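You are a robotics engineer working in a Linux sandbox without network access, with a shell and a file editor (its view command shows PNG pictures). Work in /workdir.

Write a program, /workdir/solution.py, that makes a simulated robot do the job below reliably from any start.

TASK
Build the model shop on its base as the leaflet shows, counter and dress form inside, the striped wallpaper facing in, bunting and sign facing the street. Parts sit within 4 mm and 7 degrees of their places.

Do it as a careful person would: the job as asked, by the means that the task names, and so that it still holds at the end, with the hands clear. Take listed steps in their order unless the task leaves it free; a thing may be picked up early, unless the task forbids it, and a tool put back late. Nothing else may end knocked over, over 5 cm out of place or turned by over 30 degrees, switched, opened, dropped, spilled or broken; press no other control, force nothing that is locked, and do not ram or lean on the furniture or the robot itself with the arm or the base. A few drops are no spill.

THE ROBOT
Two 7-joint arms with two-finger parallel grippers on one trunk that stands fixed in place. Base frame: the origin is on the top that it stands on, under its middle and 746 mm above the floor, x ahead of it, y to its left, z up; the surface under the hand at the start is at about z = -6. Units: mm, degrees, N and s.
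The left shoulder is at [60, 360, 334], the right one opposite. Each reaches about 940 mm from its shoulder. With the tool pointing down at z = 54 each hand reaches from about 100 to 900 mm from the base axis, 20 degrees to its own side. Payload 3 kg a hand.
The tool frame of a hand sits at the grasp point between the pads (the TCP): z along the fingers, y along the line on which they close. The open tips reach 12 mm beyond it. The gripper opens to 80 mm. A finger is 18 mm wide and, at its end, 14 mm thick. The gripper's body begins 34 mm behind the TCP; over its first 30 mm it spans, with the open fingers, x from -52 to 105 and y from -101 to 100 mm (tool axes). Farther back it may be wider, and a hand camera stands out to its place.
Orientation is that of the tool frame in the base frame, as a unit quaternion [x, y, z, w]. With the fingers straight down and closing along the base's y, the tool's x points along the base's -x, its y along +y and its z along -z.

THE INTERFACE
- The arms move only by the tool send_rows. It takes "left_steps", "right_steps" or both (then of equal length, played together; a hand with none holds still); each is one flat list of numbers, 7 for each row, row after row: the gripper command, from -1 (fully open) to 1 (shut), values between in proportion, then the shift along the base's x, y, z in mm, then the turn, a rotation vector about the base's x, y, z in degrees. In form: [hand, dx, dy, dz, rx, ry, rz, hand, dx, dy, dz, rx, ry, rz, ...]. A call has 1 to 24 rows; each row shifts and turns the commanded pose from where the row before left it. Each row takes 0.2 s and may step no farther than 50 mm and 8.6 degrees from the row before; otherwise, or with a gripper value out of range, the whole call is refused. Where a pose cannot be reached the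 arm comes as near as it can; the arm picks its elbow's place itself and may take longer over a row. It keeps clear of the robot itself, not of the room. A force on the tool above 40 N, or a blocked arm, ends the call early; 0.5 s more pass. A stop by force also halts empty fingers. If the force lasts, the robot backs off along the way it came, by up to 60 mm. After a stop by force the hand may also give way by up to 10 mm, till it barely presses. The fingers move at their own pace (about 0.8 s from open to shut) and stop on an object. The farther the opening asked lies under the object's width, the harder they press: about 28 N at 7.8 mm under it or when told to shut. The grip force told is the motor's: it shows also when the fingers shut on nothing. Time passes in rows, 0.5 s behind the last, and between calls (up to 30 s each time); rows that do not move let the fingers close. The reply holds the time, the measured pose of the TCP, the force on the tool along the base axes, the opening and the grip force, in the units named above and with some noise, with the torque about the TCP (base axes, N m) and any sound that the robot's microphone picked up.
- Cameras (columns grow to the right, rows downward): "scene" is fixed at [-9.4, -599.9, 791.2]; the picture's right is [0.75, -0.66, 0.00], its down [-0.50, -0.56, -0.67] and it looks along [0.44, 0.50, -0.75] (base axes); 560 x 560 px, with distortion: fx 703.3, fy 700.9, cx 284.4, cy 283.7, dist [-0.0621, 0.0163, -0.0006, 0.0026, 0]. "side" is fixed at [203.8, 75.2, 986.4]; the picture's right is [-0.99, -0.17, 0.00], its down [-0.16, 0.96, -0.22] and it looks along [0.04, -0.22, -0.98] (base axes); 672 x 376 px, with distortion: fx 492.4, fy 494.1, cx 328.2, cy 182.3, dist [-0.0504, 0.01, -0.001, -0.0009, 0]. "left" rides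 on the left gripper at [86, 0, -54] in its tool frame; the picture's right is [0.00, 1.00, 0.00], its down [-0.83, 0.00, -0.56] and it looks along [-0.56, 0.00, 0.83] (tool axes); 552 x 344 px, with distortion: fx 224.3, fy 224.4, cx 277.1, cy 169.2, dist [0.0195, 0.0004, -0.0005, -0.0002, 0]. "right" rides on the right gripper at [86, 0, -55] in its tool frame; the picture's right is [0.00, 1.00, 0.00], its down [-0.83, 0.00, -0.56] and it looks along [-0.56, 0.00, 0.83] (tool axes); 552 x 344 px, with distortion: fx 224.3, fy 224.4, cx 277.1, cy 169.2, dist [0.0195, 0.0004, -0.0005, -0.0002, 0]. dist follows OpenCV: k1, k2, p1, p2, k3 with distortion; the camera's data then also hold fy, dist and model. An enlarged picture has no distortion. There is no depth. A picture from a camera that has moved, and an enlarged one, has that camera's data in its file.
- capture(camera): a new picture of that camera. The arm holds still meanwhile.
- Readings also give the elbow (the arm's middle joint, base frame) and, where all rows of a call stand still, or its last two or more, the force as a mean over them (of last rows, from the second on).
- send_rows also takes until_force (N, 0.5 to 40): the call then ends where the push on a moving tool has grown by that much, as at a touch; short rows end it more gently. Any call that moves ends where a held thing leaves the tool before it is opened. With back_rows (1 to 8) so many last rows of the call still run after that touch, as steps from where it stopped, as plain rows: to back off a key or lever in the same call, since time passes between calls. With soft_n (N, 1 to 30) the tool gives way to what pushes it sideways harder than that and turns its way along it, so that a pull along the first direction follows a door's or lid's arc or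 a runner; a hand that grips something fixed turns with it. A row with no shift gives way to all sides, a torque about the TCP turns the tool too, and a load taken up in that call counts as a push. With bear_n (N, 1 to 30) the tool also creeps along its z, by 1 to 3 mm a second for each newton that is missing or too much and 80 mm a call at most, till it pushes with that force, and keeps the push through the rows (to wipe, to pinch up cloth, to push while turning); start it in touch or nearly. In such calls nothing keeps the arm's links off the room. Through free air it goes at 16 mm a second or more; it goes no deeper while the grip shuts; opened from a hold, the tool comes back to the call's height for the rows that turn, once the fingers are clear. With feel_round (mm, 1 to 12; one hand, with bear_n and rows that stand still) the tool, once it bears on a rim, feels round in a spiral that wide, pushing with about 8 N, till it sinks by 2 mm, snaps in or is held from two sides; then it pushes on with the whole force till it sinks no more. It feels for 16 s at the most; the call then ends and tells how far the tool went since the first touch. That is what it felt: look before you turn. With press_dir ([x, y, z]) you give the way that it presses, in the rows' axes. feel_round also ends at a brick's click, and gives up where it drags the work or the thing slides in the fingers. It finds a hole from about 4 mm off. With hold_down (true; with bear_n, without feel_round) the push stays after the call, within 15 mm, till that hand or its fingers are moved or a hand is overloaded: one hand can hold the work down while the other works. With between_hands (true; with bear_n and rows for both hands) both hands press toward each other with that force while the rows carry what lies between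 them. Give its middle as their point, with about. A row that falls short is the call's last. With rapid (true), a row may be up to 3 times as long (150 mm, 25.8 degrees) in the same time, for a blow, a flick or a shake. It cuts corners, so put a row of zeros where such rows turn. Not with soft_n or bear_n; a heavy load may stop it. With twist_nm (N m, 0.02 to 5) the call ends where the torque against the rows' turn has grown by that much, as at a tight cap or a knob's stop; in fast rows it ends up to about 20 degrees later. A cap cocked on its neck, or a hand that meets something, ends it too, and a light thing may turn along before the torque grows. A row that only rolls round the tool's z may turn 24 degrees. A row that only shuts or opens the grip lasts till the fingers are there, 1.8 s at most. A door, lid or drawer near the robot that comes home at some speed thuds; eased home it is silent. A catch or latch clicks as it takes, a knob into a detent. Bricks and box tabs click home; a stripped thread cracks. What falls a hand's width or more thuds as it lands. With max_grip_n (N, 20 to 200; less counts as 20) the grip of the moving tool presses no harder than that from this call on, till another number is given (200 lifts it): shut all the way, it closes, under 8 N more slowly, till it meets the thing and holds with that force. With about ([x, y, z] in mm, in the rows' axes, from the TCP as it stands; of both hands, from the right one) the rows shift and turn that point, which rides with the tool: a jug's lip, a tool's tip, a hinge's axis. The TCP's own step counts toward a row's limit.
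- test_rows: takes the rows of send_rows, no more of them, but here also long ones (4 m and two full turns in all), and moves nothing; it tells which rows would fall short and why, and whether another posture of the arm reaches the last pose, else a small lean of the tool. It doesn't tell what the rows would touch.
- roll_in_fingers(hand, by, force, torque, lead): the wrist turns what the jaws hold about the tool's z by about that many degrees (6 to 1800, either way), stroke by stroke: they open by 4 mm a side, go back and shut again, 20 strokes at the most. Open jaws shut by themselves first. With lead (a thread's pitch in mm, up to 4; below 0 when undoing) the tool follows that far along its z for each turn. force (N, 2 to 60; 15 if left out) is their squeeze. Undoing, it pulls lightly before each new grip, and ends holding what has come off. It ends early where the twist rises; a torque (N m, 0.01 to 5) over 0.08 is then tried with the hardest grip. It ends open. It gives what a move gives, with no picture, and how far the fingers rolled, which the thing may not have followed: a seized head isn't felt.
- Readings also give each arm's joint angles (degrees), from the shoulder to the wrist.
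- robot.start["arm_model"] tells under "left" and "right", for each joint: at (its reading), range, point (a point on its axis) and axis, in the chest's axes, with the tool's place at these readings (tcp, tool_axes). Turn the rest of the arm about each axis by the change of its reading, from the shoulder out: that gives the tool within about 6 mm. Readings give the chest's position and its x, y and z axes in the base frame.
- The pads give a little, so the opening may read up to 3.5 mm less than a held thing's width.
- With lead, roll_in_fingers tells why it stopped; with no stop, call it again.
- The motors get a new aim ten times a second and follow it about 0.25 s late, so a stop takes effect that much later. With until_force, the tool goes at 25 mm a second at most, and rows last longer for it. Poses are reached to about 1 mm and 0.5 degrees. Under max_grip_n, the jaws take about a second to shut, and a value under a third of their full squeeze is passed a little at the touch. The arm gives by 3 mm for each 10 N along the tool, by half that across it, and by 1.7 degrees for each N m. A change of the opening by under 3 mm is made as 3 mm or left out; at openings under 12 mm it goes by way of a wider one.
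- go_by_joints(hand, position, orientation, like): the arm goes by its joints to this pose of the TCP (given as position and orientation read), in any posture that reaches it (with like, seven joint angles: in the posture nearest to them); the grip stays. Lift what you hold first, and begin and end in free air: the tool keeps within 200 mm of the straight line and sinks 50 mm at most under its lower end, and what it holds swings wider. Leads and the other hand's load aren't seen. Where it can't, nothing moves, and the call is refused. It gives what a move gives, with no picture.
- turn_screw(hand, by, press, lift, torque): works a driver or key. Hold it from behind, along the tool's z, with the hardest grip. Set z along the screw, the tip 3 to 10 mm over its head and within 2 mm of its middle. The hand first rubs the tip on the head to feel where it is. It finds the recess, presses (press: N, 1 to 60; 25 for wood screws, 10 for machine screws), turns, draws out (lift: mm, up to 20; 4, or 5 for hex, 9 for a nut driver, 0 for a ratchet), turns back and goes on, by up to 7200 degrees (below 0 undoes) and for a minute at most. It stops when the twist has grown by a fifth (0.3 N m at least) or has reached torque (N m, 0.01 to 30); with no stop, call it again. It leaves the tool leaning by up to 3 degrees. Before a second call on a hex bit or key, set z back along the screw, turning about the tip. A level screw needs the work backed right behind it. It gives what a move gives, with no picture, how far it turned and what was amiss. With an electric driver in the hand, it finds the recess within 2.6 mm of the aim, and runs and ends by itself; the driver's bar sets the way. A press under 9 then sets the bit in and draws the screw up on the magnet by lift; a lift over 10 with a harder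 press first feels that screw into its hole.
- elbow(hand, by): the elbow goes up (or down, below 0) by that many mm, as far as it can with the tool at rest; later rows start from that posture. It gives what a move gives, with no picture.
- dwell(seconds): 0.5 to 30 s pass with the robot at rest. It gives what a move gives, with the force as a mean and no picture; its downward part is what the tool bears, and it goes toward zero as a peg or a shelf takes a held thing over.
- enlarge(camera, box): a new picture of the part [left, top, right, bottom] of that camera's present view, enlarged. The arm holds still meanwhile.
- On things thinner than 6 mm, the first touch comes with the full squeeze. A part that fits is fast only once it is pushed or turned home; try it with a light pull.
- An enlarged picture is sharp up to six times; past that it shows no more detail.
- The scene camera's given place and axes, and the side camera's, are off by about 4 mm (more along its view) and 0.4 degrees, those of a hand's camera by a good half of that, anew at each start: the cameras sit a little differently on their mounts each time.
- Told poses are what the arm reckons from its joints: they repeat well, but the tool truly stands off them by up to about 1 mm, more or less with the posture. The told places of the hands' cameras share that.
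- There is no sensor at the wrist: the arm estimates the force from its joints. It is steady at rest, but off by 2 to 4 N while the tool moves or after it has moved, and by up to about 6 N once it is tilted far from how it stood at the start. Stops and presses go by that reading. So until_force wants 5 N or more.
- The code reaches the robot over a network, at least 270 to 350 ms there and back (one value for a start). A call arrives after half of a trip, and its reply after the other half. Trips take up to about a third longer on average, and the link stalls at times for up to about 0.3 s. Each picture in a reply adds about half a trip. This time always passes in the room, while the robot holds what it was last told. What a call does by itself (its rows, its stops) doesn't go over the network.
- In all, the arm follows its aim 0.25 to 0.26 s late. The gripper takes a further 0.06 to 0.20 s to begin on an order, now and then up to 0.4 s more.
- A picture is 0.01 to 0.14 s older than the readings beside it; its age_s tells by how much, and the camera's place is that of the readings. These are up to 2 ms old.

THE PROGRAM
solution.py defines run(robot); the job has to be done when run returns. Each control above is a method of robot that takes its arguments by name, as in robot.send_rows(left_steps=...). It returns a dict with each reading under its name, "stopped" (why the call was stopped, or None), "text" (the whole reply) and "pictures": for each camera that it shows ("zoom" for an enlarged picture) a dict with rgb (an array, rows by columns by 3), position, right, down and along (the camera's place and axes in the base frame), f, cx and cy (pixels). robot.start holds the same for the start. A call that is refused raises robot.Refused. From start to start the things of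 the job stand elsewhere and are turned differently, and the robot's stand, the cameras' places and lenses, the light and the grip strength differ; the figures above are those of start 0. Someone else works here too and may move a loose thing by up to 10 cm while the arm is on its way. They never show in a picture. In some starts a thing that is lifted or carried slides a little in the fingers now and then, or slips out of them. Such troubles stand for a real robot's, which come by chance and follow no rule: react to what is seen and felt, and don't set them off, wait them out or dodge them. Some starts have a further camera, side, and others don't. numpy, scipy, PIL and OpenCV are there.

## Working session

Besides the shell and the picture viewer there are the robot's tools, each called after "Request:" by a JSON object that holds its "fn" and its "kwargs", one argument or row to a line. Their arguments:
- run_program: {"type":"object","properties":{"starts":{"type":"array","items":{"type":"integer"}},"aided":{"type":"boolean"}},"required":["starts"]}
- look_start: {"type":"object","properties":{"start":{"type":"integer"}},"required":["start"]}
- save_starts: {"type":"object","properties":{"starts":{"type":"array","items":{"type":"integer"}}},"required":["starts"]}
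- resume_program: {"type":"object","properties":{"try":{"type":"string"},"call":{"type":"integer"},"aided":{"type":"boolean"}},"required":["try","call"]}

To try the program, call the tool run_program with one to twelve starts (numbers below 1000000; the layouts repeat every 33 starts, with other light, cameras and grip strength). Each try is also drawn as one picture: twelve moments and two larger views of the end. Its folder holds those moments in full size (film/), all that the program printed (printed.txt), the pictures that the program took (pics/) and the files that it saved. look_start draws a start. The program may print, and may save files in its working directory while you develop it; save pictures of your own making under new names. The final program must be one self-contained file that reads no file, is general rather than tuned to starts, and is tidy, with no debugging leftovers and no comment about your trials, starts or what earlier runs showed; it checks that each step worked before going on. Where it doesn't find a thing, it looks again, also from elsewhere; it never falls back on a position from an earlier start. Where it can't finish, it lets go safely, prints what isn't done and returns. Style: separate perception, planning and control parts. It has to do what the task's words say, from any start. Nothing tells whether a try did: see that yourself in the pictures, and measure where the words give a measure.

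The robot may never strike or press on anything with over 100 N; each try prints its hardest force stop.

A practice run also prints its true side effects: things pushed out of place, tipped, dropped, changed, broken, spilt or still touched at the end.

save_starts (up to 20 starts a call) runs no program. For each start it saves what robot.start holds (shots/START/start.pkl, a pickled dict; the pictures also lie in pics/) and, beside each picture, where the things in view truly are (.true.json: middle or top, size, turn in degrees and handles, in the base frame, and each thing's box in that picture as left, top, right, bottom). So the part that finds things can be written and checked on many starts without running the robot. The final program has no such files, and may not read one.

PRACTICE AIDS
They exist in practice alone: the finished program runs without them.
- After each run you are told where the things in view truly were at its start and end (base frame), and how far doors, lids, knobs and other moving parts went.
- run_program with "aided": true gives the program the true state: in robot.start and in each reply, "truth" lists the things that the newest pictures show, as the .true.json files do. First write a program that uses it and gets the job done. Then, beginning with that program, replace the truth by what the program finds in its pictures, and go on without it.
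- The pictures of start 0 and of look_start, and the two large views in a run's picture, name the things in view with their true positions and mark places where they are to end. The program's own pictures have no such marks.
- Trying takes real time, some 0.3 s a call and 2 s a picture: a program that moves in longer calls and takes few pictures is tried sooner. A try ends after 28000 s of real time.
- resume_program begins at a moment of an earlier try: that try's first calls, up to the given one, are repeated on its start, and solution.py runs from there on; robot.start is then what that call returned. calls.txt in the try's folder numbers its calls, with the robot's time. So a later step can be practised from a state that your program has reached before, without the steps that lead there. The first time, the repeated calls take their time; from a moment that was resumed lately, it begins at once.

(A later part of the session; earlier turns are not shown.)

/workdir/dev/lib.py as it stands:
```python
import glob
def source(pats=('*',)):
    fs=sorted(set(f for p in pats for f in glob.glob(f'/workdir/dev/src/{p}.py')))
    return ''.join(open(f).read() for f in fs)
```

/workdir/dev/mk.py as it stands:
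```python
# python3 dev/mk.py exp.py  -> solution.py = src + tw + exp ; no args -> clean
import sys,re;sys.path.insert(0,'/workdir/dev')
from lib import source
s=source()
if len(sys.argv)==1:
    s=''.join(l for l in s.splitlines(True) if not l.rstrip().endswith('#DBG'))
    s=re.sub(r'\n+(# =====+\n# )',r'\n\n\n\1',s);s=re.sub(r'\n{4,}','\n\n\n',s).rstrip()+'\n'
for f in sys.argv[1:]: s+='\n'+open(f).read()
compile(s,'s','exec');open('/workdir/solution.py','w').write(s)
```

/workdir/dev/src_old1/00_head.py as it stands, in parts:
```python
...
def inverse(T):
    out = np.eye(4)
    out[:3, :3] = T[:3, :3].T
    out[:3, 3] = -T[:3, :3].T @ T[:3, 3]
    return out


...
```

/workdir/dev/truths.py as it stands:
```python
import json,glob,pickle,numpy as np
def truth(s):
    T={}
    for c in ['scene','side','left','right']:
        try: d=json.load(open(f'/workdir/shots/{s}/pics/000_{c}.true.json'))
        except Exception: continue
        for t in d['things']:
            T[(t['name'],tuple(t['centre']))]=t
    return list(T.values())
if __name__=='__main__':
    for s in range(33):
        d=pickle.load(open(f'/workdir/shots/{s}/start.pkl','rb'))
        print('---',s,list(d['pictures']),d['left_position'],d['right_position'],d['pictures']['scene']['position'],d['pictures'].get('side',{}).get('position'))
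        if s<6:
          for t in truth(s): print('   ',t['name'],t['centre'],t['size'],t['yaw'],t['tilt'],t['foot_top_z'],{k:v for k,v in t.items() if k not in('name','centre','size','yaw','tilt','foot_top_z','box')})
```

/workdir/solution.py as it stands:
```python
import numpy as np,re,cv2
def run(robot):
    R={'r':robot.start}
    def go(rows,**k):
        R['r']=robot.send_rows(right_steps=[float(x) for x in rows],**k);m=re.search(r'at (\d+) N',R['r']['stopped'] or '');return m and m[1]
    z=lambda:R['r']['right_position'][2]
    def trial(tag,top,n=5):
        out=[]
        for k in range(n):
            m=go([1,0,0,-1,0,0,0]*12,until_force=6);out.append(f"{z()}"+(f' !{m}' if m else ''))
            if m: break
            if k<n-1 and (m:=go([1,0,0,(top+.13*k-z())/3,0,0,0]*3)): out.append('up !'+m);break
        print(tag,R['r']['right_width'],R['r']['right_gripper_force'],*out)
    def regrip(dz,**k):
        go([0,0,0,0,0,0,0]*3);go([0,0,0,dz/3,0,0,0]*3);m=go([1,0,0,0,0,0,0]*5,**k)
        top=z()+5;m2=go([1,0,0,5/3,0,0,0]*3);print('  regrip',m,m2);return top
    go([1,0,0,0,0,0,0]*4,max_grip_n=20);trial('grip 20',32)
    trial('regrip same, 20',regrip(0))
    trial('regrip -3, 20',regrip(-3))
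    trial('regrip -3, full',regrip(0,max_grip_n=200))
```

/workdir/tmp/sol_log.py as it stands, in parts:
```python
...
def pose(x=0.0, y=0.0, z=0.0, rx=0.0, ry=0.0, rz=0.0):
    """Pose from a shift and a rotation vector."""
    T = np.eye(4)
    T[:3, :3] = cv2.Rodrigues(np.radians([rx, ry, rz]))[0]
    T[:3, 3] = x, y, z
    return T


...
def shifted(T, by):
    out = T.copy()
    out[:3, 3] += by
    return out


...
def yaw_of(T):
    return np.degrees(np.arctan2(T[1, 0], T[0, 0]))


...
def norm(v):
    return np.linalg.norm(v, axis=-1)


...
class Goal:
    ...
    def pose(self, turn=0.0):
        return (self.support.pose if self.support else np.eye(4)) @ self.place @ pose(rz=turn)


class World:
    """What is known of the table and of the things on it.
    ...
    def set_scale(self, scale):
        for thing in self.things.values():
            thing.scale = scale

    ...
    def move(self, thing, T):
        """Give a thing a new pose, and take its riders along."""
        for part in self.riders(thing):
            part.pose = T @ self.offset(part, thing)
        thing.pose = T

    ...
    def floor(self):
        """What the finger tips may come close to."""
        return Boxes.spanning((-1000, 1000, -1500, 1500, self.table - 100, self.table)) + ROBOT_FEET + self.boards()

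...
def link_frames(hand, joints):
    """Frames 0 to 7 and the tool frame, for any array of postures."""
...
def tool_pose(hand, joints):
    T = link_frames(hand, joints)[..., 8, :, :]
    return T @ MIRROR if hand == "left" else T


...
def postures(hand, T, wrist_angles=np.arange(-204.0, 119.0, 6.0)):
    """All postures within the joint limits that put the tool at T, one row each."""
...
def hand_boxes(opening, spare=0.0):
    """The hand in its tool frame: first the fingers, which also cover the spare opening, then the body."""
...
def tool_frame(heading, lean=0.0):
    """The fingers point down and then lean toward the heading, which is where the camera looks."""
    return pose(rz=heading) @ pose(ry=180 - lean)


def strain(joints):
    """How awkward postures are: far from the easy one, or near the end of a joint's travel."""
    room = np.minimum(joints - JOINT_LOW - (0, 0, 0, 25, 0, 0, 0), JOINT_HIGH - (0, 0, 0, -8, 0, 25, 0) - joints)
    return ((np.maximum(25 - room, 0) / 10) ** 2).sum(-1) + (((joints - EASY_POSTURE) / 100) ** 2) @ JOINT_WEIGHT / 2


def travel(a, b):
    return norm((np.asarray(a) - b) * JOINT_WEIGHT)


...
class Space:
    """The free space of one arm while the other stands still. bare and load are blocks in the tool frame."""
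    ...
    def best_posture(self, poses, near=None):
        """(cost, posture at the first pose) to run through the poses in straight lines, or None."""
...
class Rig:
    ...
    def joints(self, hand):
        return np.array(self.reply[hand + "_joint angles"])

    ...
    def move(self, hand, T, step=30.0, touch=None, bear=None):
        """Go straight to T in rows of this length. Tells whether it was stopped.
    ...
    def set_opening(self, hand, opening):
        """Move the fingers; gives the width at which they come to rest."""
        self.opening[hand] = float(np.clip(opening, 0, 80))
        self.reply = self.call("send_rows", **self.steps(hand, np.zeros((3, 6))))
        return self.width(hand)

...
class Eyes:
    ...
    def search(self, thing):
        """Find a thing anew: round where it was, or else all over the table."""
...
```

```bash
cd /workdir && sed -n 1,250p dev/src/50_plan.py
```

```text
# =============================================================================
# Planning: grasps
# =============================================================================

LEANS = (0, 12, -12, 22, -22, 30, -30, 40, -40, 50, -50, 58, -58)
PICK_SPARE = 14.0
TIGHT_SPARE = 6.0
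RELEASE_SPARE = 8.0
EASY = 2.5
PINCH_LEANS = (0, 15, -15, 30, -30, 45, -45, 54, -54, 62, -62)
PINCH_POSES = np.array([[pose(ry=lean) @ pose(z=-PAD_MIDDLE - back) for back in (0, 3.5, 6, 7.8)]
                        for lean in PINCH_LEANS])
MEETING = np.array([370.0, -30.0, 290.0])
STANDOFF = 120.0


@dataclass
class Access:
    """A straight way to a tool pose: the other arm's posture, the own one above, and the shift back up to it."""
    cost: float
    hand: str
    rest: np.ndarray
    above: np.ndarray
    lift: np.ndarray

    @property
    def target(self):
        return shifted(tool_pose(self.hand, self.above), -self.lift)


@dataclass
class Plan:
    """How a part is taken, and perhaps how it gets to a goal. grip is the tool's pose in the part's frame."""
    cost: float
    grip: np.ndarray
    width: float
    pick: Access
    place: Access = None
    goal: Goal = None
    turn: float = 0.0
    spare: float = PICK_SPARE


@dataclass
class Slide:
    """A thing's way over the table, the loose parts that stand in it, and the part by which it is drawn, if any."""
    thing: Thing
    way: np.ndarray
    blockers: list
    handle: Part = None


def cheapest_first(plans):
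    return sorted(plans, key=lambda plan: plan.cost)


def grips(part, lean):
    """(price, tool pose in the part's frame, width) of the ways to take a part from above."""
    tips = 4.3 * np.cos(np.radians(lean)) + 5 * abs(np.sin(np.radians(lean))) + 4.5
    for (x, z, direction, width), side in itertools.product(part.pads, (-90, 90)):
        height = max(z * part.scale, part.entry * part.scale + tips + 2)
        grip = pose(x * part.scale, 0, height) @ tool_frame(direction + side, lean) @ pose(z=-PAD_MIDDLE)
        if tool_gap(part.box(), HAND_BODY, grip) > 4:
            yield (lean / 22) ** 2 + abs(x) / 25 + (width > 30) * 0.5, grip, width * part.scale


def pinches(part):
    """(middle, closing axis, width) of the places, in nominal measures, at which a fallen part may be pinched."""
    shape, (length, width), (x_axis, y_axis, z_axis) = part.shape, part.shape.half, np.eye(3)
    for z in (TAB + 5, shape.top / 2, shape.top - 5) if shape.flat else (-2, 3, shape.top / 2, shape.top - 5):
        yield z * UP, x_axis, 2 * length
        for x in (0, length / 2, -length / 2, length - 5, 5 - length) if length > 15 else (0,):
            yield np.array([x, 0, z]), y_axis, 2 * width
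    yield shape.top / 2 * UP, z_axis, shape.top
    beside_tab = shape.profile[0, 0] + 11 / part.scale
    for x in (-beside_tab, beside_tab) if shape.flat else ():
        yield np.array([x, 0, (shape.top + TAB) / 2]), z_axis, shape.top - TAB


def fallen_grips(part, floor, spare):
    """(price, tool pose in the part's frame, width) of the ways to take a part as it lies."""
    up, found = part.pose[2, :3], []
    for (middle, axis, width), side, aside in itertools.product(pinches(part), (1, -1), (0, 6, -6)):
        if width * part.scale < 77 and abs(axis @ up) < 0.8:
            frame, middle, width = np.eye(4), middle * part.scale, width * part.scale
            down = unit(axis * (axis @ up) - up)
            frame[:3] = np.c_[np.cross(side * axis, down), side * axis, down, middle]
            options = frame @ pose(aside) @ PINCH_POSES
            clear = ((tool_gap(floor, hand_boxes(width, spare), part.pose @ options) > 1.2)
                     & (tool_gap(part.box(), HAND_BODY, options) > 4))
            price = norm(middle - part.box().poses[0, :3, 3]) / 25 + abs(aside) / 2
            found += [(price + (lean / 30) ** 2 + free.argmax() / 2, poses[free.argmax()], width)
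                      for lean, poses, free in zip(PINCH_LEANS, options, clear)
                      if free.any() and apply(inverse(poses[free.argmax()]), middle)[2] < 12]
    return sorted(found, key=first)


def takeovers(part, held, width):
    """The grips from above that a second hand can come to while the first has this grip."""
    giver = hand_boxes(width, RELEASE_SPARE)
    giver = giver.moved(held) + giver.moved(held @ pose(z=-30)) + giver.moved(held @ pose(z=-60))
    for price, grip, width in (option for lean in LEANS[:7] for option in grips(part, lean)):
        taker, way = hand_boxes(width, PICK_SPARE), np.array([grip @ pose(z=-back) for back in (0, 25, 50)])
        gap = min(tool_gap(giver, taker, way).min(), tool_gap(giver, HAND_BODY, way).min() / 3)
        if gap > 3:
            yield price + 6 / gap, grip, width


def presses(part, lean):
    """(price, tool pose in the part's frame, width) of the ways to set the shut finger tips on a part as it lies."""
    shape, fingers, block = part.shape, hand_boxes(0)[:FINGER_BLOCKS], part.box().moved(part.pose)
    lengths = shape.half[0] * np.array((0, -0.7, 0.7) if shape.half[0] > 20 else [0])
    heights = shape.top * np.array((0.5, 0.2, 0.85))
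    heights = heights[np.interp(heights, shape.profile[:, 2], shape.profile[:, 0]) > 0.65 * shape.half[0]]
    edges = [(0, 0), (6, 0), (-6, 0), (0, 11), (0, -11)]
    for x, z, heading, edge in itertools.product(lengths, heights, range(0, 360, 30), edges):
        spot = part.at(x, 0, z)[:3, 3]
        tips = tool_frame(part.heading + heading, lean) @ pose(*edge, -9)
        options = np.array([shifted(tips, spot + rise * UP) for rise in range(0, 45, 3)])
        clear = tool_gap(block, fingers, options) > 1
        if clear.any():
            price = (lean / 15) ** 2 + norm(spot - part.middle) / 15 + 2 * any(edge)
            yield price, inverse(part.pose) @ options[clear.argmax()], 0


def view_pose(target, heading, lean, distance):
    """The tool's pose at which its camera looks at the target."""
    frame = tool_frame(heading, lean)
    camera = frame @ CAMERA_POSE
    return shifted(frame, target - camera[:3, 3] - distance * camera[:3, 2])


def blindness(tool, foot, clutter):
    """0 where a hand's camera sees a part's foot well; more where it looks along the part, or is hidden."""
    eye = apply(tool, CAMERA_IN_TOOL)
    end_on = angle_between(eye - foot[:3, 3], foot[:3, 2]) < 24
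    return 1.5 * end_on + 4 * clutter.hide(eye, apply(foot, [16 * UP]), 4)[0]


class Planner:
    """Plans views, grasps, slides and handovers in the world as it is known.

    mishaps lists (hand, tool pose) of the approaches that went wrong, so that others are tried.
    """

    def __init__(self, world):
        self.world, self.mishaps = world, []

    def view(self, hand, points, wishes, hiders, other_joints, near):
        """The posture that shows the points nearly as one of the wishes (heading, lean, distance) asks, or None."""
        space = Space(hand, self.world.clutter() + self.world.floor(), other_joints, hand_boxes(80))
        best = (np.inf, None)
        changes = itertools.product(np.arange(-45, 46, 22.5), (0, -17, 17, -34), (0, 50, 110, 200))
        changes = sorted((abs(c[0]) / 40 + abs(c[1]) / 15 + c[2] / 70, c) for c in changes)
        for (price, change), wish in itertools.product(changes, wishes):
            T = view_pose(points.mean(0), *np.add(wish, change))
            hidden = hiders.hide(apply(T, CAMERA_IN_TOOL), points).mean()
            price += 6 * hidden
            own_side = hand == "left" or T[1, 3] < 200
            if price + 1 < best[0] and hidden < 0.75 and own_side and tool_gap(space.obstacles, space.bare, T) > 30:
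                found = space.best_posture([T], near)
                if found and found[0] + price < best[0]:
                    best = found[0] + price, found[1]
        return best[1]

    def lift(self, foot):
        """The shift that takes a part from this pose to above everything near it, and away from the arms' feet."""
        height = max(50.0, self.world.table + 115 * self.world.base.scale + 20 - foot[2, 3])
        away = min((foot[:3, 3] - KEEP_OFF[:, :3]) * (1, 1, 0), key=norm)
        slants = norm(away) < 190 and foot[2, 3] < self.world.table + 3
        return height * (UP + 0.4 * slants * unit(away))

    def access(self, hand, poses, tool, lift, clutter, floor, most=np.inf):
        """The best way down to the first of the tool poses, on through them and up again, or None."""
        poses = np.reshape(poses, (-1, 4, 4))
        path = np.array([*(shifted(poses[0], up) for up in np.linspace(lift, 0, 7)), *poses[1:]])
        fingers, body = tool[:FINGER_BLOCKS], tool[FINGER_BLOCKS:]
        headroom = self.world.headroom(body.moved(poses[0]).corners())
        if headroom < 1 or keep_off_gap(tool, poses).min() < 0 or tool_gap(floor + clutter, tool, poses).min() < 1.2:
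            return None
        clearance = min(tool_gap(clutter, body, path).min(), 3 * tool_gap(clutter, fingers, path).min())
        price, best = (max(11 - clearance, 0) / 5) ** 2 + max(18 - headroom, 0) / 3, None
        price += 3 * sum(side == hand and norm((T - poses[0])[:3, 3]) < 15 and norm(turn_between(T, poses[0])) < 35
                         for side, T in self.mishaps)
        path = [path[0], path[4], *poses] + [shifted(poses[-1], lift)] * (len(poses) > 1)
        for k, rest in enumerate(RESTS[OTHER[hand]]):
            if clearance < 2.5 or price + 0.5 * k + 0.8 > (best.cost if best else most):
                break
            found = Space(hand, clutter + floor, rest, tool).best_posture(path)
            if found and (best is None or found[0] + price + 0.5 * k < best.cost):
                best = Access(found[0] + price + 0.5 * k, hand, rest, found[1], lift)
        return best

    def surroundings(self, part):
        """The clutter and the floor that a hand has to mind round this part."""
        return self.world.clutter([part] + [self.world.things[part.support]] * part.shape.round), self.world.floor()

    def grasp(self, hand, part, foot, grip, tool, around, most=np.inf):
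        """The best access to a part whose foot is at this pose, or None."""
        price = 0 if part.shape.flat else blindness(foot @ grip, foot, around[0])
        found = self.access(hand, foot @ grip, tool, self.lift(foot), *around, most - price)
        return found and replace(found, cost=found.cost + price)

    def plans(self, part, goal):
        """Ways to carry the part to the goal; the best first."""
        around, known, plans = self.surroundings(part), {}, []

        def access(hand, foot, grip, width, spare):
            key = (hand, spare, round(width), *((foot @ grip)[:3].round(2) + 0.0).ravel())
            if key not in known:
                known[key] = self.grasp(hand, part, foot, grip, hand_boxes(width, spare), around)
            return known[key]

        def endings(price, hand, grip, width, pick=None):
            places = {turn: access(hand, goal.pose(turn), grip, width, RELEASE_SPARE) for turn in goal.turns}
            return cheapest_first(Plan(price + place.cost + travel((pick or place).above, place.above) / 400,
                                       grip, width, pick, place, goal, turn) for turn, place in places.items() if place)

        if hold := part.hold:
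            from_above = hold.pose[2, 2] < -0.5 and abs(hold.pose[1, 2]) < 0.2
            return endings(0, hold.hand, inverse(hold.pose), hold.width) if from_above else []
        for lean in LEANS if part.tilt < 3 else ():
            for (price, grip, width), hand in itertools.product(grips(part, lean), OTHER):
                if len(plans) < 3 or cheapest_first(plans)[0].cost > price + 1.5:
                    if pick := access(hand, part.pose, grip, width, PICK_SPARE):
                        plans += endings(price + pick.cost, hand, grip, width, pick)[:1]
        return cheapest_first(plans)

    def reach_cost(self, part, foot, enough, most):
        """How awkward it is to hold the part at this pose; exact only between enough and most."""
        around, spare = self.surroundings(part), PICK_SPARE if foot is part.pose else RELEASE_SPARE
        for lean in LEANS:
            if most > max(enough, (lean / 22) ** 2):
                for (price, grip, width), hand in itertools.product(grips(part, lean), OTHER):
                    tool = hand_boxes(width, spare)
                    found = most > enough and self.grasp(hand, part, foot, grip, tool, around, most - price)
                    most = min(most, price + found.cost) if found else most
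        return most

    def hemmed_in(self):
        """The loose parts that would be hard to take up once the shop has grown."""
        world, hemmed = self.world.imagined(), []
        for part, original in zip(world.parts, self.world.parts):
            if part.loose:
                later = Planner(world).reach_cost(part, part.pose, 8, 20)
                if later > 8 and self.reach_cost(original, original.pose, 0, 20) < later - 2:
                    hemmed.append(original)
            part.pose = world.seated_pose(part)
        return hemmed
```

```bash
cd /workdir && cat > dev/e_spike.py <<'E'
import re
def run(robot):
    rig=Rig(robot);W=World();W.table=-6;W.set_scale(.953)
    hit=lambda:(m:=re.search(r'at (\d+) N',rig.stop)) and m[1]
    rig.opening['right']=0
    rig.move('right',shifted(rig.aim['right'],-6.3*UP),1,6)
    T=rig.pose('right');T[2,3]=27.3
    head=yaw_of(T@pose(rz=90))-90
    foot=T@inverse(pose(0,0,26*.953)@tool_frame(90,-22)@pose(z=-4));print('foot',foot.round(2)[:3].tolist())
    foot=pose(*foot[:3,3],rz=yaw_of(foot))
    rig.set_opening('right',45);rig.move('right',shifted(rig.aim['right'],20*UP),4);rig.move('right',shifted(rig.aim['right'],[80,0,250]),30)
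    print(rig.go('right',RESTS['right'][0]))
    h='left'
    def trial(tag,side,lean,z=26,n=6):
        G=foot@pose(0,0,z*.953)@tool_frame(side,lean)@pose(z=-4);A=shifted(G,110*UP)
        f=Space(h,W.floor(),RESTS['right'][0],hand_boxes(45)).best_posture([A,G])
        if not f: print(tag,'no posture');return
        rig.set_opening(h,48);rig.go(h,f[1]);rig.move(h,shifted(G,30*UP),20);rig.move(h,G,5,8)
        w=rig.set_opening(h,0);out=[hit() or ''];rig.aim[h]=G
        for k in range(n):
            rig.move(h,shifted(G,(4.5+.13*k)*UP),2)
            if hit(): out.append('up !'+hit());break
            rig.move(h,shifted(G,-4*UP),1,6);out.append(f'{(rig.pose(h)-G)[2,3]:.1f}')
            if hit(): out.append('!'+hit());break
        print(tag,w,rig.reply[h+'_gripper_force'],rig.joints(h).round(),*out)
        rig.set_opening(h,48);rig.move(h,shifted(G,15*UP),4);rig.move(h,A,20)
    trial('ends -22',90,-22)
    trial('ends 0',90,0)
    trial('across 0',0,0)
    trial('across 0b',180,0)
    trial('across -22',0,-22)
    trial('across 22',0,22)
E
python3 - <<'E'
import subprocess;subprocess.run('python3 dev/mk.py',shell=True)
s=open('solution.py').read();open('solution.py','w').write(s+open('dev/e_spike.py').read())
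E
```

```text
(no output)
```

Request:
{"fn": "resume_program", "kwargs": {
  "try": "053_start137",
  "call": 178
}}

```text
start 137: the program crashed; ended at 355 s after 0 calls; force stops 0; side effects: shop counter is still touched; picture: runs/057_start137/film.png
truly, at the start (base frame, mm): shop base middle [162.0, -187.0, 1.0], turned -33.0 degrees; shop counter middle [283.0, -472.0, 10.0], turned 9.0 degrees; dress form stand middle [365.0, -284.0, 15.0], turned 15.0 degrees; dress form middle [267.0, -363.0, 10.0], turned -152.0 degrees; long shop wall middle [323.0, 19.0, 37.0], turned -124.0 degrees; short shop wall middle [241.0, 126.0, 37.0], turned -124.0 degrees; short shop wall middle [228.0, 31.0, 37.0], turned -124.0 degrees; gate panel middle [273.0, 98.0, 37.0], turned -124.0 degrees; window panel middle [288.0, 43.0, 37.0], turned -124.0 degrees; shop roof middle [364.0, -155.0, 3.0], turned -97.0 degrees; shop sign middle [200.0, 143.0, 15.0], turned -124.0 degrees; chimney middle [311.0, -393.0, 10.0], turned -81.0 degrees; rose pot middle [451.0, -198.0, 9.0], turned 103.0 degrees; rose pot middle [430.0, -56.0, 9.0], turned 30.0 degrees; street lamp middle [157.0, 79.0, 40.0], turned -124.0 degrees; shop leaflet middle [579.0, -205.0, 123.0], turned -91.0 degrees
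truly, at the end (base frame, mm): shop base middle [163.0, -185.0, 1.0], turned -33.0 degrees; shop counter middle [153.0, -149.0, 22.0], turned 147.0 degrees; dress form stand middle [365.0, -284.0, 15.0], turned 15.0 degrees; dress form middle [267.0, -363.0, 10.0], turned -152.0 degrees; long shop wall middle [323.0, 19.0, 37.0], turned -124.0 degrees; short shop wall middle [241.0, 126.0, 37.0], turned -124.0 degrees; short shop wall middle [228.0, 31.0, 37.0], turned -124.0 degrees; gate panel middle [273.0, 98.0, 37.0], turned -124.0 degrees; window panel middle [288.0, 43.0, 37.0], turned -124.0 degrees; shop roof middle [364.0, -155.0, 3.0], turned -97.0 degrees; shop sign middle [200.0, 143.0, 15.0], turned -124.0 degrees; chimney middle [311.0, -393.0, 10.0], turned -81.0 degrees; rose pot middle [451.0, -198.0, 9.0], turned 103.0 degrees; rose pot middle [430.0, -56.0, 9.0], turned 30.0 degrees; street lamp middle [157.0, 79.0, 40.0], turned -124.0 degrees; wall rack middle [252.0, 67.0, 1.0], turned -124.0 degrees
Traceback (most recent call last):
  File "solution.py", line 2748, in run
    rig=Rig(robot);W=World();W.table=-6;W.set_scale(.953)
  File "solution.py", line 1890, in __init__
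    self.lens = {hand: Picture(robot.start["pictures"][hand], self.mount[hand]) for hand in OTHER}
                               ~~~~~~~~~~~~~~~~~~~~~~~^^^^^^
KeyError: 'left'
```

```bash
cd /workdir && sed -i "s/^    rig=Rig(robot);/    robot.start['pictures']={h:robot.capture(camera=h)['pictures'][h] for h in OTHER};rig=Rig(robot);/" dev/e_spike.py && python3 dev/mk.py && cat dev/e_spike.py >> solution.py
```

```text
(no output)
```

Request:
{"fn": "resume_program", "kwargs": {
  "try": "053_start137",
  "call": 178
}}

```text
start 137: the program ran to its end; ended at 613 s after 127 calls; force stops 0; side effects: none; picture: runs/058_start137/film.png
truly, at the start (base frame, mm): shop base middle [162.0, -187.0, 1.0], turned -33.0 degrees; shop counter middle [283.0, -472.0, 10.0], turned 9.0 degrees; dress form stand middle [365.0, -284.0, 15.0], turned 15.0 degrees; dress form middle [267.0, -363.0, 10.0], turned -152.0 degrees; long shop wall middle [323.0, 19.0, 37.0], turned -124.0 degrees; short shop wall middle [241.0, 126.0, 37.0], turned -124.0 degrees; short shop wall middle [228.0, 31.0, 37.0], turned -124.0 degrees; gate panel middle [273.0, 98.0, 37.0], turned -124.0 degrees; window panel middle [288.0, 43.0, 37.0], turned -124.0 degrees; shop roof middle [364.0, -155.0, 3.0], turned -97.0 degrees; shop sign middle [200.0, 143.0, 15.0], turned -124.0 degrees; chimney middle [311.0, -393.0, 10.0], turned -81.0 degrees; rose pot middle [451.0, -198.0, 9.0], turned 103.0 degrees; rose pot middle [430.0, -56.0, 9.0], turned 30.0 degrees; street lamp middle [157.0, 79.0, 40.0], turned -124.0 degrees; shop leaflet middle [579.0, -205.0, 123.0], turned -91.0 degrees
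truly, at the end (base frame, mm): shop base middle [162.0, -186.0, 1.0], turned -33.0 degrees; shop counter middle [151.0, -149.0, 14.0], turned 147.0 degrees; dress form stand middle [365.0, -284.0, 15.0], turned 15.0 degrees; dress form middle [267.0, -363.0, 10.0], turned -152.0 degrees; long shop wall middle [323.0, 19.0, 37.0], turned -124.0 degrees; short shop wall middle [241.0, 126.0, 37.0], turned -124.0 degrees; short shop wall middle [228.0, 31.0, 37.0], turned -124.0 degrees; gate panel middle [273.0, 98.0, 37.0], turned -124.0 degrees; window panel middle [288.0, 43.0, 37.0], turned -124.0 degrees; shop roof middle [364.0, -155.0, 3.0], turned -97.0 degrees; shop sign middle [200.0, 143.0, 15.0], turned -124.0 degrees; chimney middle [311.0, -393.0, 10.0], turned -81.0 degrees; rose pot middle [451.0, -198.0, 9.0], turned 103.0 degrees; rose pot middle [430.0, -56.0, 9.0], turned 30.0 degrees; street lamp middle [157.0, 79.0, 40.0], turned -124.0 degrees; wall rack middle [252.0, 67.0, 1.0], turned -124.0 degrees
foot [[0.84, 0.55, 0.0, 152.86], [-0.55, 0.84, 0.01, -149.11], [-0.0, -0.01, 1.0, -1.18]]
True
ends -22 31.9 37.5 [ 51.  33.  30. 135.  50.   0.  82.]  -0.6 -0.5 -0.4 -0.5 -0.7 -0.5
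ends 0 31.3 38.1 [  20.   51.   55.  126.  -69.   43. -179.]  0.2 0.3 0.1 0.3 0.3 -0.0
across 0 16.1 38.1 [ 62.  30.  15. 131. -22.  21.  62.]  -0.0 0.1 -0.0 0.1 -0.0 -0.0
across 0b 16.1 37.8 [  40.   37.   35.  128.  -46.   28. -102.]  0.1 0.1 -0.0 0.2 -0.0 -0.0
across -22 17.1 37.9 [ 47.  38.  28. 119.  -4.  44.  43.]  -0.2 -0.1 -0.2 -0.0 -0.2 -0.0
across 22 16.1 37.6 [110.  33. -31. 136. -42.   1.  94.]  -0.0 0.5 0.2 0.1 0.1 0.4
```

```bash
cd /workdir && cp tmp/sol_log.py solution.py && cat > dev/lev.py <<'E'
exec(open('/workdir/dev/env.py').read())
def levers(hand,q):
    F=link_frames(hand,q);return np.cross(F[...,1:8,:3,2],F[...,8:,:3,3]-F[...,1:8,:3,3])[...,2]
if __name__=='__main__':
    q=np.array([2.5,13.8,52.3,168.3,-24,28.1,23]);print(levers('right',q).round(),norm(levers('right',q)))
    for q in ([51,33,30,135,50,0,82],[20,51,55,126,-69,43,-179],[62,30,15,131,-22,21,62],[110,33,-31,136,-42,1,94]): print(levers('left',np.array(q,float)).round(),norm(levers('left',np.array(q,float))).round())
    T=tool_pose('right',np.array([2.5,13.8,52.3,168.3,-24,28.1,23]))
    for q in postures('right',T): print(q.round(),strain(q).round(1),norm(levers('right',q)).round())
E
python3 dev/lev.py; grep -l "passed its limit" runs/*/log.txt | while read f; do echo $f; grep "passed its limit" $f | sed 's/REPLY.*(\(left\|right\) hand.*limit at/\1/' | cut -c1-30 | tr '\n' ';'; echo; done
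```

```text
[   0. -102.   50.   96.    3.    9.    0.] 149.07512768231578
[  -0.  461. -131. -282.   33.  -73.    0.] 562.0
[  -0.  260. -348. -187.    0.  -88.   -0.] 481.0
[  -0.  494.  -79. -289.   -0.  -89.   -0.] 585.0
[  -0.  450.  142. -281.  -32.  -77.   -0.] 555.0
[161.  52. -72. 162.  74.  64. -42.] 7.9 187.0
[-19. -52. 108. 162.  74.  64. -42.] 1.6 187.0
[153.  35. -69. 164.  63.  49. -36.] 4.9 144.0
[-27. -35. 111. 164.  63.  49. -36.] 1.7 144.0
[146.  25. -65. 165.  53.  40. -30.] 3.3 129.0
[-34. -25. 115. 165.  53.  40. -30.] 1.9 129.0
[138.  19. -59. 166.  45.  35. -24.] 2.8 135.0
[-42. -19. 121. 166.  45.  35. -24.] 2.1 135.0
[128.  14. -52. 167.  36.  31. -18.] 2.7 156.0
[-52. -14. 128. 167.  36.  31. -18.] 2.5 156.0
[114.  11. -42. 168.  27.  29. -12.] 2.5 189.0
[-66. -11. 138. 168.  27.  29. -12.] 2.9 189.0
[ 96.   8. -26. 169.  18.  27.  -6.] 2.3 230.0
[-84.  -8. 154. 169.  18.  27.  -6.] 5.8 230.0
[ 71.   7.  -4. 169.  10.  26.   0.] 2.0 256.0
[ 45.   8.  18. 169.   1.  26.   6.] 1.9 243.0
[-135.   -8. -162.  169.    1.   26.    6.] 10.0 243.0
[ 25.   9.  35. 169.  -8.  26.  12.] 1.8 207.0
[-155.   -9. -145.  169.   -8.   26.   12.] 7.6 207.0
[ 11.  11.  46. 169. -17.  27.  18.] 1.8 172.0
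[  1.  14.  53. 168. -25.  28.  24.] 1.7 145.0
[ -7.  18.  58. 167. -34.  31.  30.] 1.6 129.0
[-14.  23.  62. 167. -43.  34.  36.] 1.5 122.0
[-20.  29.  65. 165. -52.  39.  42.] 1.4 129.0
[ 160.  -29. -115.  165.  -52.   39.   42.] 8.4 129.0
[-26.  38.  68. 164. -61.  47.  48.] 1.4 151.0
[ 154.  -38. -112.  164.  -61.   47.   48.] 5.8 151.0
[-33.  52.  71. 163. -71.  60.  54.] 1.4 193.0
[ 147.  -52. -109.  163.  -71.   60.   54.] 4.0 193.0
runs/023_start17/log.txt
   324   left 40 N (the readin;
runs/031_start11/log.txt
  1545   right 49 N (the readi;
runs/034_start17/log.txt
  1974   right 64 N (the readi;  2790   left 40 N (the readin;
runs/036_start29/log.txt
   557   left 47 N (the readin;   557 GO off 43.778 stopped (;
runs/037_start24/log.txt
  3889   right 43 N (the readi;  3972   right 40 N (the readi;  3993   right 44 N (the readi;
runs/042_start69/log.txt
  3297   left 40 N (the readin;
runs/044_start106/log.txt
  2868   left 40 N (the readin;
runs/044_start107/log.txt
   256   right 184 N (the read;   256 GO off 30.7 stopped (ri;
runs/044_start110/log.txt
   251   right 49 N (the readi;
runs/045_start106/log.txt
   549   left 88 N (the readin;
runs/053_start137/log.txt
   388   right 40 N (the readi;   400   right 53 N (the readi;
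```

```bash
cd /workdir && cat > dev/e_spike.py <<'E'
import re
def lever(hand,q):
    F=link_frames(hand,q);return norm(np.cross(F[...,1:8,:3,2],F[...,8:,:3,3]-F[...,1:8,:3,3])[...,2])
def run(robot):
    robot.start['pictures']={h:robot.capture(camera=h)['pictures'][h] for h in OTHER};rig=Rig(robot);W=World();W.table=-6;W.set_scale(.953)
    hit=lambda:(m:=re.search(r'at (\d+) N',rig.stop)) and m[1]
    rig.opening['right']=0;h='right'
    G=rig.pose('right');G[2,3]=27.3
    rig.move('right',shifted(G,1.5*UP),1,6)
    rig.set_opening(h,45);rig.move(h,shifted(G,20*UP),4);A=shifted(G,80*UP);rig.move(h,A,20)
    for want in (70,35,18,5):
        Q=postures(h,A);Q=Q[Q[:,1]*postures(h,A)[np.abs(Q[:,0]-want).argmin(),1]>0];q=Q[np.abs(Q[:,0]-want).argmin()]
        a=rig.joints(h)
        for t in np.linspace(0,1,5)[1:]: rig.go(h,Q[travel(Q,a+(q-a)*t).argmin()])
        rig.move(h,shifted(G,30*UP),20);rig.move(h,G,5,8)
        w=rig.set_opening(h,0);out=[hit() or ''];rig.aim[h]=G
        for k in range(10):
            rig.move(h,shifted(G,(4.5+.13*k)*UP),2)
            if hit(): out.append('up !'+hit());break
            rig.move(h,shifted(G,-6*UP),1.2,12);out.append(f'{(rig.pose(h)-G)[2,3]:.1f}/{lever(h,rig.joints(h)):.0f}')
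            if hit(): out.append('!'+hit());break
        print(want,q.round(),rig.joints(h).round(),*out);bad=hit()
        rig.set_opening(h,48);rig.move(h,shifted(G,15*UP),4);rig.move(h,A,20)
        if bad: break
E
python3 dev/mk.py && cat dev/e_spike.py >> solution.py
```

```text
(no output)
```

Request:
{"fn": "resume_program", "kwargs": {
  "try": "053_start137",
  "call": 178
}}

```text
start 137: the program ran to its end; ended at 419 s after 36 calls; force stops 1, the hardest at 40 N; side effects: none; picture: runs/059_start137/film.png
truly, at the start (base frame, mm): shop base middle [162.0, -187.0, 1.0], turned -33.0 degrees; shop counter middle [283.0, -472.0, 10.0], turned 9.0 degrees; dress form stand middle [365.0, -284.0, 15.0], turned 15.0 degrees; dress form middle [267.0, -363.0, 10.0], turned -152.0 degrees; long shop wall middle [323.0, 19.0, 37.0], turned -124.0 degrees; short shop wall middle [241.0, 126.0, 37.0], turned -124.0 degrees; short shop wall middle [228.0, 31.0, 37.0], turned -124.0 degrees; gate panel middle [273.0, 98.0, 37.0], turned -124.0 degrees; window panel middle [288.0, 43.0, 37.0], turned -124.0 degrees; shop roof middle [364.0, -155.0, 3.0], turned -97.0 degrees; shop sign middle [200.0, 143.0, 15.0], turned -124.0 degrees; chimney middle [311.0, -393.0, 10.0], turned -81.0 degrees; rose pot middle [451.0, -198.0, 9.0], turned 103.0 degrees; rose pot middle [430.0, -56.0, 9.0], turned 30.0 degrees; street lamp middle [157.0, 79.0, 40.0], turned -124.0 degrees; shop leaflet middle [579.0, -205.0, 123.0], turned -91.0 degrees
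truly, at the end (base frame, mm): shop base middle [163.0, -186.0, 1.0], turned -34.0 degrees; shop counter middle [153.0, -150.0, 14.0], turned 146.0 degrees; dress form stand middle [365.0, -284.0, 15.0], turned 15.0 degrees; dress form middle [267.0, -363.0, 10.0], turned -152.0 degrees; long shop wall middle [323.0, 19.0, 37.0], turned -124.0 degrees; short shop wall middle [241.0, 126.0, 37.0], turned -124.0 degrees; short shop wall middle [228.0, 31.0, 37.0], turned -124.0 degrees; gate panel middle [273.0, 98.0, 37.0], turned -124.0 degrees; window panel middle [288.0, 43.0, 37.0], turned -124.0 degrees; shop roof middle [364.0, -155.0, 3.0], turned -97.0 degrees; shop sign middle [200.0, 143.0, 15.0], turned -124.0 degrees; chimney middle [311.0, -393.0, 10.0], turned -81.0 degrees; rose pot middle [451.0, -198.0, 9.0], turned 103.0 degrees; rose pot middle [430.0, -56.0, 9.0], turned 30.0 degrees; street lamp middle [157.0, 79.0, 40.0], turned -124.0 degrees; wall rack middle [252.0, 67.0, 1.0], turned -124.0 degrees
70 [ 72. -12.  -8. 171.   2.  43.   6.] [ 68.   9.  -2. 169.  10.  24.  -0.]  -0.1/253 -0.2/253 0.4/254 -0.1/253 -0.4/252 -0.2/252 -0.4/253 -0.4/252 -0.4/253 -0.3/252 !40
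```

```bash
cd /workdir && cp tmp/sol_log.py solution.py; sed -n 250,446p dev/src/50_plan.py; cat dev/feas2.py
```

```text
    def awkwardness(self, base_pose, most, aside=()):
        """How awkward the seats would be, all told, with the base at this pose and some parts set aside."""
        world = self.world.imagined()
        world.base.pose = base_pose
        steps, total = [], 0.0
        for part, original in zip(world.parts, self.world.parts):
            steps.append((part, None if original in aside else part.pose))
            part.pose = world.seated_pose(part)
        for part, before in reversed(steps):
            if total < most and not part.placed:
                seat, part.pose = part.pose, before
                cost = Planner(world).reach_cost(part, seat, EASY, EASY + min(12, most - total))
                total += max(cost - EASY, 0) * (1.5 if part.berth else 1)
        return total

    def slides(self, thing, moves):
        """For each move (x, y, turn), the way with the fewest loose parts in it, or None."""
        world = self.world
        loose = [part for part in world.parts if part is not thing and part.loose]
        fixed = world.clutter([thing, *loose, *world.riders(thing)]) + world.boards(thing) + COLUMNS
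        room = min(8.0, tool_gap(fixed, thing.box(), thing.pose) - 0.5)
        share, rim = np.linspace(0, 1, 11), thing.shape.rings[-1] * thing.scale
        for x, y, turn in moves:
            options = []
            for gone, turned in ((share, share), (np.minimum(2 * share, 1), np.maximum(2 * share - 1, 0))):
                way = np.array([slid(thing.pose, x * a, y * a, turn * b) for a, b in zip(gone, turned)])
                bare = world.room_at(way[:, None, :3, 3] + rim @ way[:, :3, :3].swapaxes(1, 2)) > 0
                if tool_gap(fixed, thing.box(), way).min() > room and bare.sum(1).min() >= bare[0].sum():
                    gaps = [tool_gap(part.box().moved(part.pose), thing.box(), way) for part in loose]
                    options.append(Slide(thing, way, [part for part, gap in zip(loose, gaps)
                                                      if gap.min() < min(10, gap[0] - 0.5)]))
            yield min(options, key=lambda slide: len(slide.blockers), default=None)

    def base_slide(self):
        """A slide of the base, by a part seated in it, that brings the seats into easy reach; None if it needs none."""
        world, base = self.world, self.world.base
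        handles = [world.things[name] for name in ("counter", "long wall", "roof") if world.things[name].placed]
        best, most = None, self.awkwardness(base.pose, 40) - 1
        if most < 2.5 or not handles:
            return None
        steps = np.arange(-200, 201, 25)
        moves = np.array(list(itertools.product(steps, steps, range(-120, 121, 15))))
        ends = np.array([slid(base.pose, *move) for move in moves])
        elbow_room = (ends @ np.transpose([(-78, -190, 90, 1), (-18, -190, 90, 1), (60, -110, 60, 1),
                                           (-90, 50, 60, 1), (90, 50, 60, 1)]))[:, :3].swapaxes(1, 2)
        crowding = (np.maximum(180 - COLUMNS.distances(elbow_room).min(-1), 0) ** 2
                    + 2 * np.maximum(90 - world.backdrop.distances(elbow_room).min(-1), 0) ** 2).sum(1) / 6000
        effort = norm(moves) / 150 + np.maximum(norm(ends[:, :2, 3] - WORK_MIDDLE) - 150, 0) / 40
        order = np.argsort(crowding + effort)
        order = order[tool_gap(world.boards(base) + world.backdrop + COLUMNS, base.box(), ends[order]) > 3][:500]
        options = [(k, replace(slide, handle=handles[-1]), effort[k] + 0.8 * len(slide.blockers))
                   for k, slide in zip(order, self.slides(base, moves[order])) if slide]
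        tried = []
        for k, slide, price in sorted(options, key=lambda option: crowding[option[0]] + option[2]):
            if len(tried) < 25 and price + 1.5 < most and all(norm(moves[k] - other) > 38 for other in tried):
                tried.append(moves[k])
                cost = price + self.awkwardness(ends[k], most - price, slide.blockers)
                if cost < most - 0.2 and self.pulls(slide):
                    best, most = slide, cost
        return best

    def freeing_slide(self, part):
        """A slide that takes a loose part to where a hand can get round it, or at least out of its corner; or None."""
        if not self.pulls(Slide(part, part.pose[None], [other for other in self.world.parts if other.loose])):
            return None
        rolls = part.shape.round and part.tilt > 3
        ways = sorted(itertools.product((35, 60, 90, 120), range(0, 360, 30)),
                      key=lambda way: way[0] + rolls * abs(wrap(way[1], 180)))
        moves = [apply(pose(rz=part.heading + heading), (length, 0, 0)) for length, heading in ways]
        slides = sorted(filter(None, self.slides(part, moves)), key=lambda slide: len(slide.blockers))
        for slide in slides:
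            world = self.world.imagined()
            for blocker in slide.blockers:
                world.things[blocker.name].pose = None
            moved, planner = world.things[part.name], Planner(world)
            moved.pose = slide.way[-3]
            plans = planner.rescues(moved) if part.tilt > 3 else planner.plans(moved, world.seat(moved))
            if plans and self.pulls(slide):
                return slide
        tall = self.world.clutter([part]) + COLUMNS
        slides.sort(key=lambda slide: -tall.distances(slide.way[-1, :3, 3] + 60 * UP).min())
        return next((slide for slide in slides[:12] if not slide.blockers and self.pulls(slide)), None)

    def pulls(self, slide):
        """Plans that draw a thing along by a handle, or else with the finger tips on its top; the best first."""
        world, part, plans = self.world, slide.handle or slide.thing, []
        riders = [rider for rider in world.riders(slide.thing) if rider is not part]
        around = world.clutter([part, *slide.blockers, *riders]), world.floor()
        way, holds = slide.way @ inverse(slide.way[0]) @ part.pose, grips if slide.handle else presses
        for lean in LEANS:
            for (price, grip, width), hand in itertools.product(holds(part, lean), OTHER):
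                spare = width and PICK_SPARE
                tool = hand_boxes(width, spare)
                if tool_gap(blocks(riders), tool, part.pose @ grip) > 1.2:
                    found = self.access(hand, way @ grip, tool, self.lift(part.pose), *around)
                    plans += [Plan(price + found.cost, grip, width, found, spare=spare)] if found else []
            if len(plans) > 2:
                break
        return cheapest_first(plans)

    def free_spots(self, part, keep_free=Boxes.spanning()):
        """Places on the table, well apart, where the hands have room round the part; the best first."""
        world, chosen = self.world, []
        spots = np.array([(x, y, world.table) for x in range(130, 540, 15) for y in range(-480, 300, 15)])
        shop = Boxes.spanning((-85, 85, -50, 55, 0, 110)).moved(world.base.pose)
        tall = (world.clutter([part]) + COLUMNS + shop).distances(spots + 55 * UP).min(1)
        low = (world.clutter([part]) + world.boards() + ROBOT_FEET + keep_free).distances(spots + 10 * UP).min(1)
        low = np.minimum(low, world.room_at(spots))
        merit = np.minimum(tall, 130) + np.minimum(low, 120) - norm(spots[:, :2] - WORK_MIDDLE) / 6
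        for k in np.argsort(-merit):
            if low[k] > 25 and len(chosen) < 6 and all(norm(spots[k] - other) > 70 for other in chosen):
                chosen.append(spots[k])
        return chosen

    def set_aside(self, part, keep_free=Boxes.spanning()):
        """Ways to stand the part on a free spot; the best first."""
        ways, taken = [], self.world.clutter([part]) + self.world.boards() + ROBOT_FEET + keep_free
        for count, spot in enumerate(self.free_spots(part, keep_free)):
            if count < 2 or not ways:
                foot = pose(*spot, rz=yaw_of(part.pose))
                stood = {turn: replace(part, pose=foot @ pose(rz=turn)) for turn in range(0, 360, 30)}
                turns = [turn for turn, twin in stood.items()
                         if min(tool_gap(taken, part.box(), twin.pose), self.world.room_round(twin)) > 12]
                ways += self.plans(part, Goal(None, foot, tuple(turns)))[:3]
        return cheapest_first(ways)

    def lay_downs(self, part):
        """Ways to lay a held part on a free spot, tilted as it was taken up; the best first."""
        world, hold, grip, ways = self.world, part.hold, inverse(part.hold.pose), []
        clutter, floor, tool = world.clutter([part]), world.floor(), hand_boxes(hold.width, RELEASE_SPARE)
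        for (rank, spot), turn in itertools.product(enumerate(self.free_spots(part)), range(0, 360, 30)):
            laid = replace(part, pose=pose(rz=turn) @ hold.taken)
            lowest = np.r_[laid.vertices(), tool.moved(laid.pose @ grip).corners(1.5)][:, 2].min()
            laid.pose = shifted(laid.pose, spot - (*laid.middle[:2], lowest))
            room = min(tool_gap(clutter + world.boards() + ROBOT_FEET, part.box(), laid.pose), world.room_round(laid))
            if room > 5 and (rank < 2 or not ways):
                found = self.access(hold.hand, laid.pose @ grip, tool, self.lift(pose(*spot)), clutter, floor)
                ways += [replace(found, cost=found.cost + rank + 40 / room)] if found else []
        return cheapest_first(ways)

    def rescues(self, part):
        """Ways to take up a fallen part, best so that the other hand can take it over; the best first."""
        clutter, floor, plans = self.world.clutter([part]), self.world.floor(), []
        if part.shape.flat:
            clutter += part.box(rings=2).moved(part.pose)
        options = [(price + extra, grip, width, spare) for extra, spare in ((0, PICK_SPARE), (2, TIGHT_SPARE))
                   for price, grip, width in fallen_grips(part, floor, spare)]
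        for price, grip, width, spare in sorted(options, key=first):
            if plans and price > cheapest_first(plans)[0].cost - 1.5:
                break
            tool, lift = part.pose @ grip, self.lift(pose(*part.middle[:2], part.corners()[:, 2].min()))
            lift = norm(lift) * unit(lift - tool[:3, 1] * (tool[:3, 1] @ lift))
            ways = [self.access(hand, tool, hand_boxes(width, spare), lift, clutter, floor) for hand in OTHER]
            if any(ways):
                price += min(map(first, takeovers(part, grip, width)), default=8)
                plans += [Plan(price + way.cost, grip, width, way, spare=spare) for way in ways if way]
        return cheapest_first(plans)

    def handovers(self, part):
        """Ways for the other hand to take over a held part, with a grip by which it can be set down."""
        world, hold = self.world, part.hold
        giver, taker, held = hold.hand, OTHER[hold.hand], inverse(hold.pose)
        obstacles = world.clutter([part]) + world.floor()
        giving = Space(giver, obstacles, RESTS[taker][0], hand_boxes(hold.width))
        inward = {"left": unit((0.2, -1, -0.7)), "right": unit((0.2, 1, -0.7))}
        poses = np.tile(pose(*MEETING), (1500, 1, 1))
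        poses[:, :3, :3] = Rotation.random(len(poses), 0).as_matrix()
        poses = poses @ inverse(part.box().poses[0])
        plans = []
        for price, grip, width in sorted(takeovers(part, held, hold.width), key=first)[:12]:
            taking = Space(taker, obstacles, RESTS[giver][0], hand_boxes(width, PICK_SPARE))
            ease = sum(T[:, :3, 2] @ inward[hand] + 0.3 * T[:, 2, 0]
                       for hand, T in ((giver, poses @ held), (taker, poses @ grip)))
            options = []
            for T in [part.pose, *poses[np.argsort(-ease)[:60:4]]]:
                give = giving.best_posture([T @ held, T @ held @ pose(z=-STANDOFF)])
                take = give and taking.best_posture([T @ grip @ pose(z=-STANDOFF), T @ grip])
                if take and Space(taker, obstacles, give[1], taking.bare).gap(take[1]) > 0:
                    options.append(Access(give[0] + take[0] + 2 * (T is not part.pose), taker, give[1], take[1],
                                          -STANDOFF * (T @ grip)[:3, 2]))
            if options:
                access = cheapest_first(options)[0]
                plans.append(Plan(price + access.cost + self.onward_cost(part, Hold(taker, inverse(grip), width)),
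                                  grip, width, access))
        return cheapest_first(plans)

    def onward_cost(self, part, hold):
        """How awkward it would be to seat a part that is held like this."""
        world = self.world.imagined()
        twin = world.things[part.name]
        twin.hold = hold
        for detour, goal in zip((0, 4), world.sockets(twin)):
            if plans := Planner(world).plans(twin, goal):
                return detour + min(plans[0].cost, 5)
        return 10 if part.berth else 5

import os;os.environ['OMP_NUM_THREADS']=os.environ['OPENBLAS_NUM_THREADS']='1'
src=open('/workdir/dev/feas.py').read()
a,b=src.split("for s in map(int,sys.argv[1:]):")
b=b.replace(b.split('\n')[1],"    W=surveyed(s)\n    if W is None: print(s,'no survey');continue\n    P=Planner(W);t0=time.time();out=[]")
exec(a)
def surveyed(s):
    for r in sorted(glob.glob('/workdir/runs/*_start*'),reverse=True):
        if int(r.split('start')[1])%33==s and os.path.exists(r+'/log.txt'):
            k=[l.split()[2] for l in open(r+'/log.txt') if l.split()[1:2]==['saved'] and 'survey' in l]
            if k:
                try: return unstate(pickle.load(open(f'{r}/look{int(k[-1]):02d}.pkl','rb'))['world'])
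                except Exception as e: pass
exec("for s in map(int,sys.argv[1:]):"+b)
```

```bash
cd /workdir && cat dev/feas.py; nproc; cp -r dev/src dev/src_bak53
```

```text
import os;os.environ['OMP_NUM_THREADS']=os.environ['OPENBLAS_NUM_THREADS']='1'
exec(open('/workdir/dev/env.py').read())
L=lambda q:f"{q.pick.hand[0]}{np.degrees(np.arcsin(-q.grip[2,0])):.0f}/{q.pick.cost:.1f}+{q.place.cost:.1f}"
def aside(p,*a):
    w=P.set_aside(p,*a)
    if w: p.pose=w[0].goal.pose(w[0].turn);out.append(f'aside({p.name} {L(w[0])})')
    else: out.append(f'NOASIDE({p.name})')
    return bool(w)
def slide(r):
    t=r.thing
    for b in r.blockers: aside(b,Boxes(r.way@t.box().poses,np.repeat(t.box().halves,len(r.way),0)))
    B=t.pose;W.move(t,r.way[-1]);out.append(f'slide {t.name}{(t.pose-B)[:2,3].round()}{turn_between(B,t.pose)[2]:.0f}')
for s in map(int,sys.argv[1:]):
    T=truth(s);W=World();fill_world(W,T,max([t['centre'][0] for t in T if t['name']!='shop leaflet'])+65);P=Planner(W);t0=time.time();out=[]
    for p in W.parts:
        if p.pose is None: p.pose=W.seated_pose(p);continue
        pl=P.plans(p,W.seat(p))
        if (not pl or pl[0].cost>9) and not p.berth:
            if not aside(p) and (r:=P.freeing_slide(p)): slide(r)
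            pl=P.plans(p,W.seat(p))
        if pl:
            if pl[0].cost>6: out.append(f"{p.name}:{L(pl[0])}")
        else: out.append(f"{p.name.upper()}:NONE(seat {P.reach_cost(p,W.seated_pose(p),0,20):.1f})")
        p.pose=W.seated_pose(p);p.carrier=p.support
        if p.name=='counter':
            out.append(f'[{P.awkwardness(W.base.pose,40):.1f}]');t1=time.time();r=P.base_slide()
            if r: slide(r);out.append(f'->{P.awkwardness(W.base.pose,40):.1f} {time.time()-t1:.0f}s')
            for b in P.hemmed_in(): out.append('hem');aside(b)
    print(s,f'{time.time()-t0:.0f}s',' '.join(out),flush=True)
2
```

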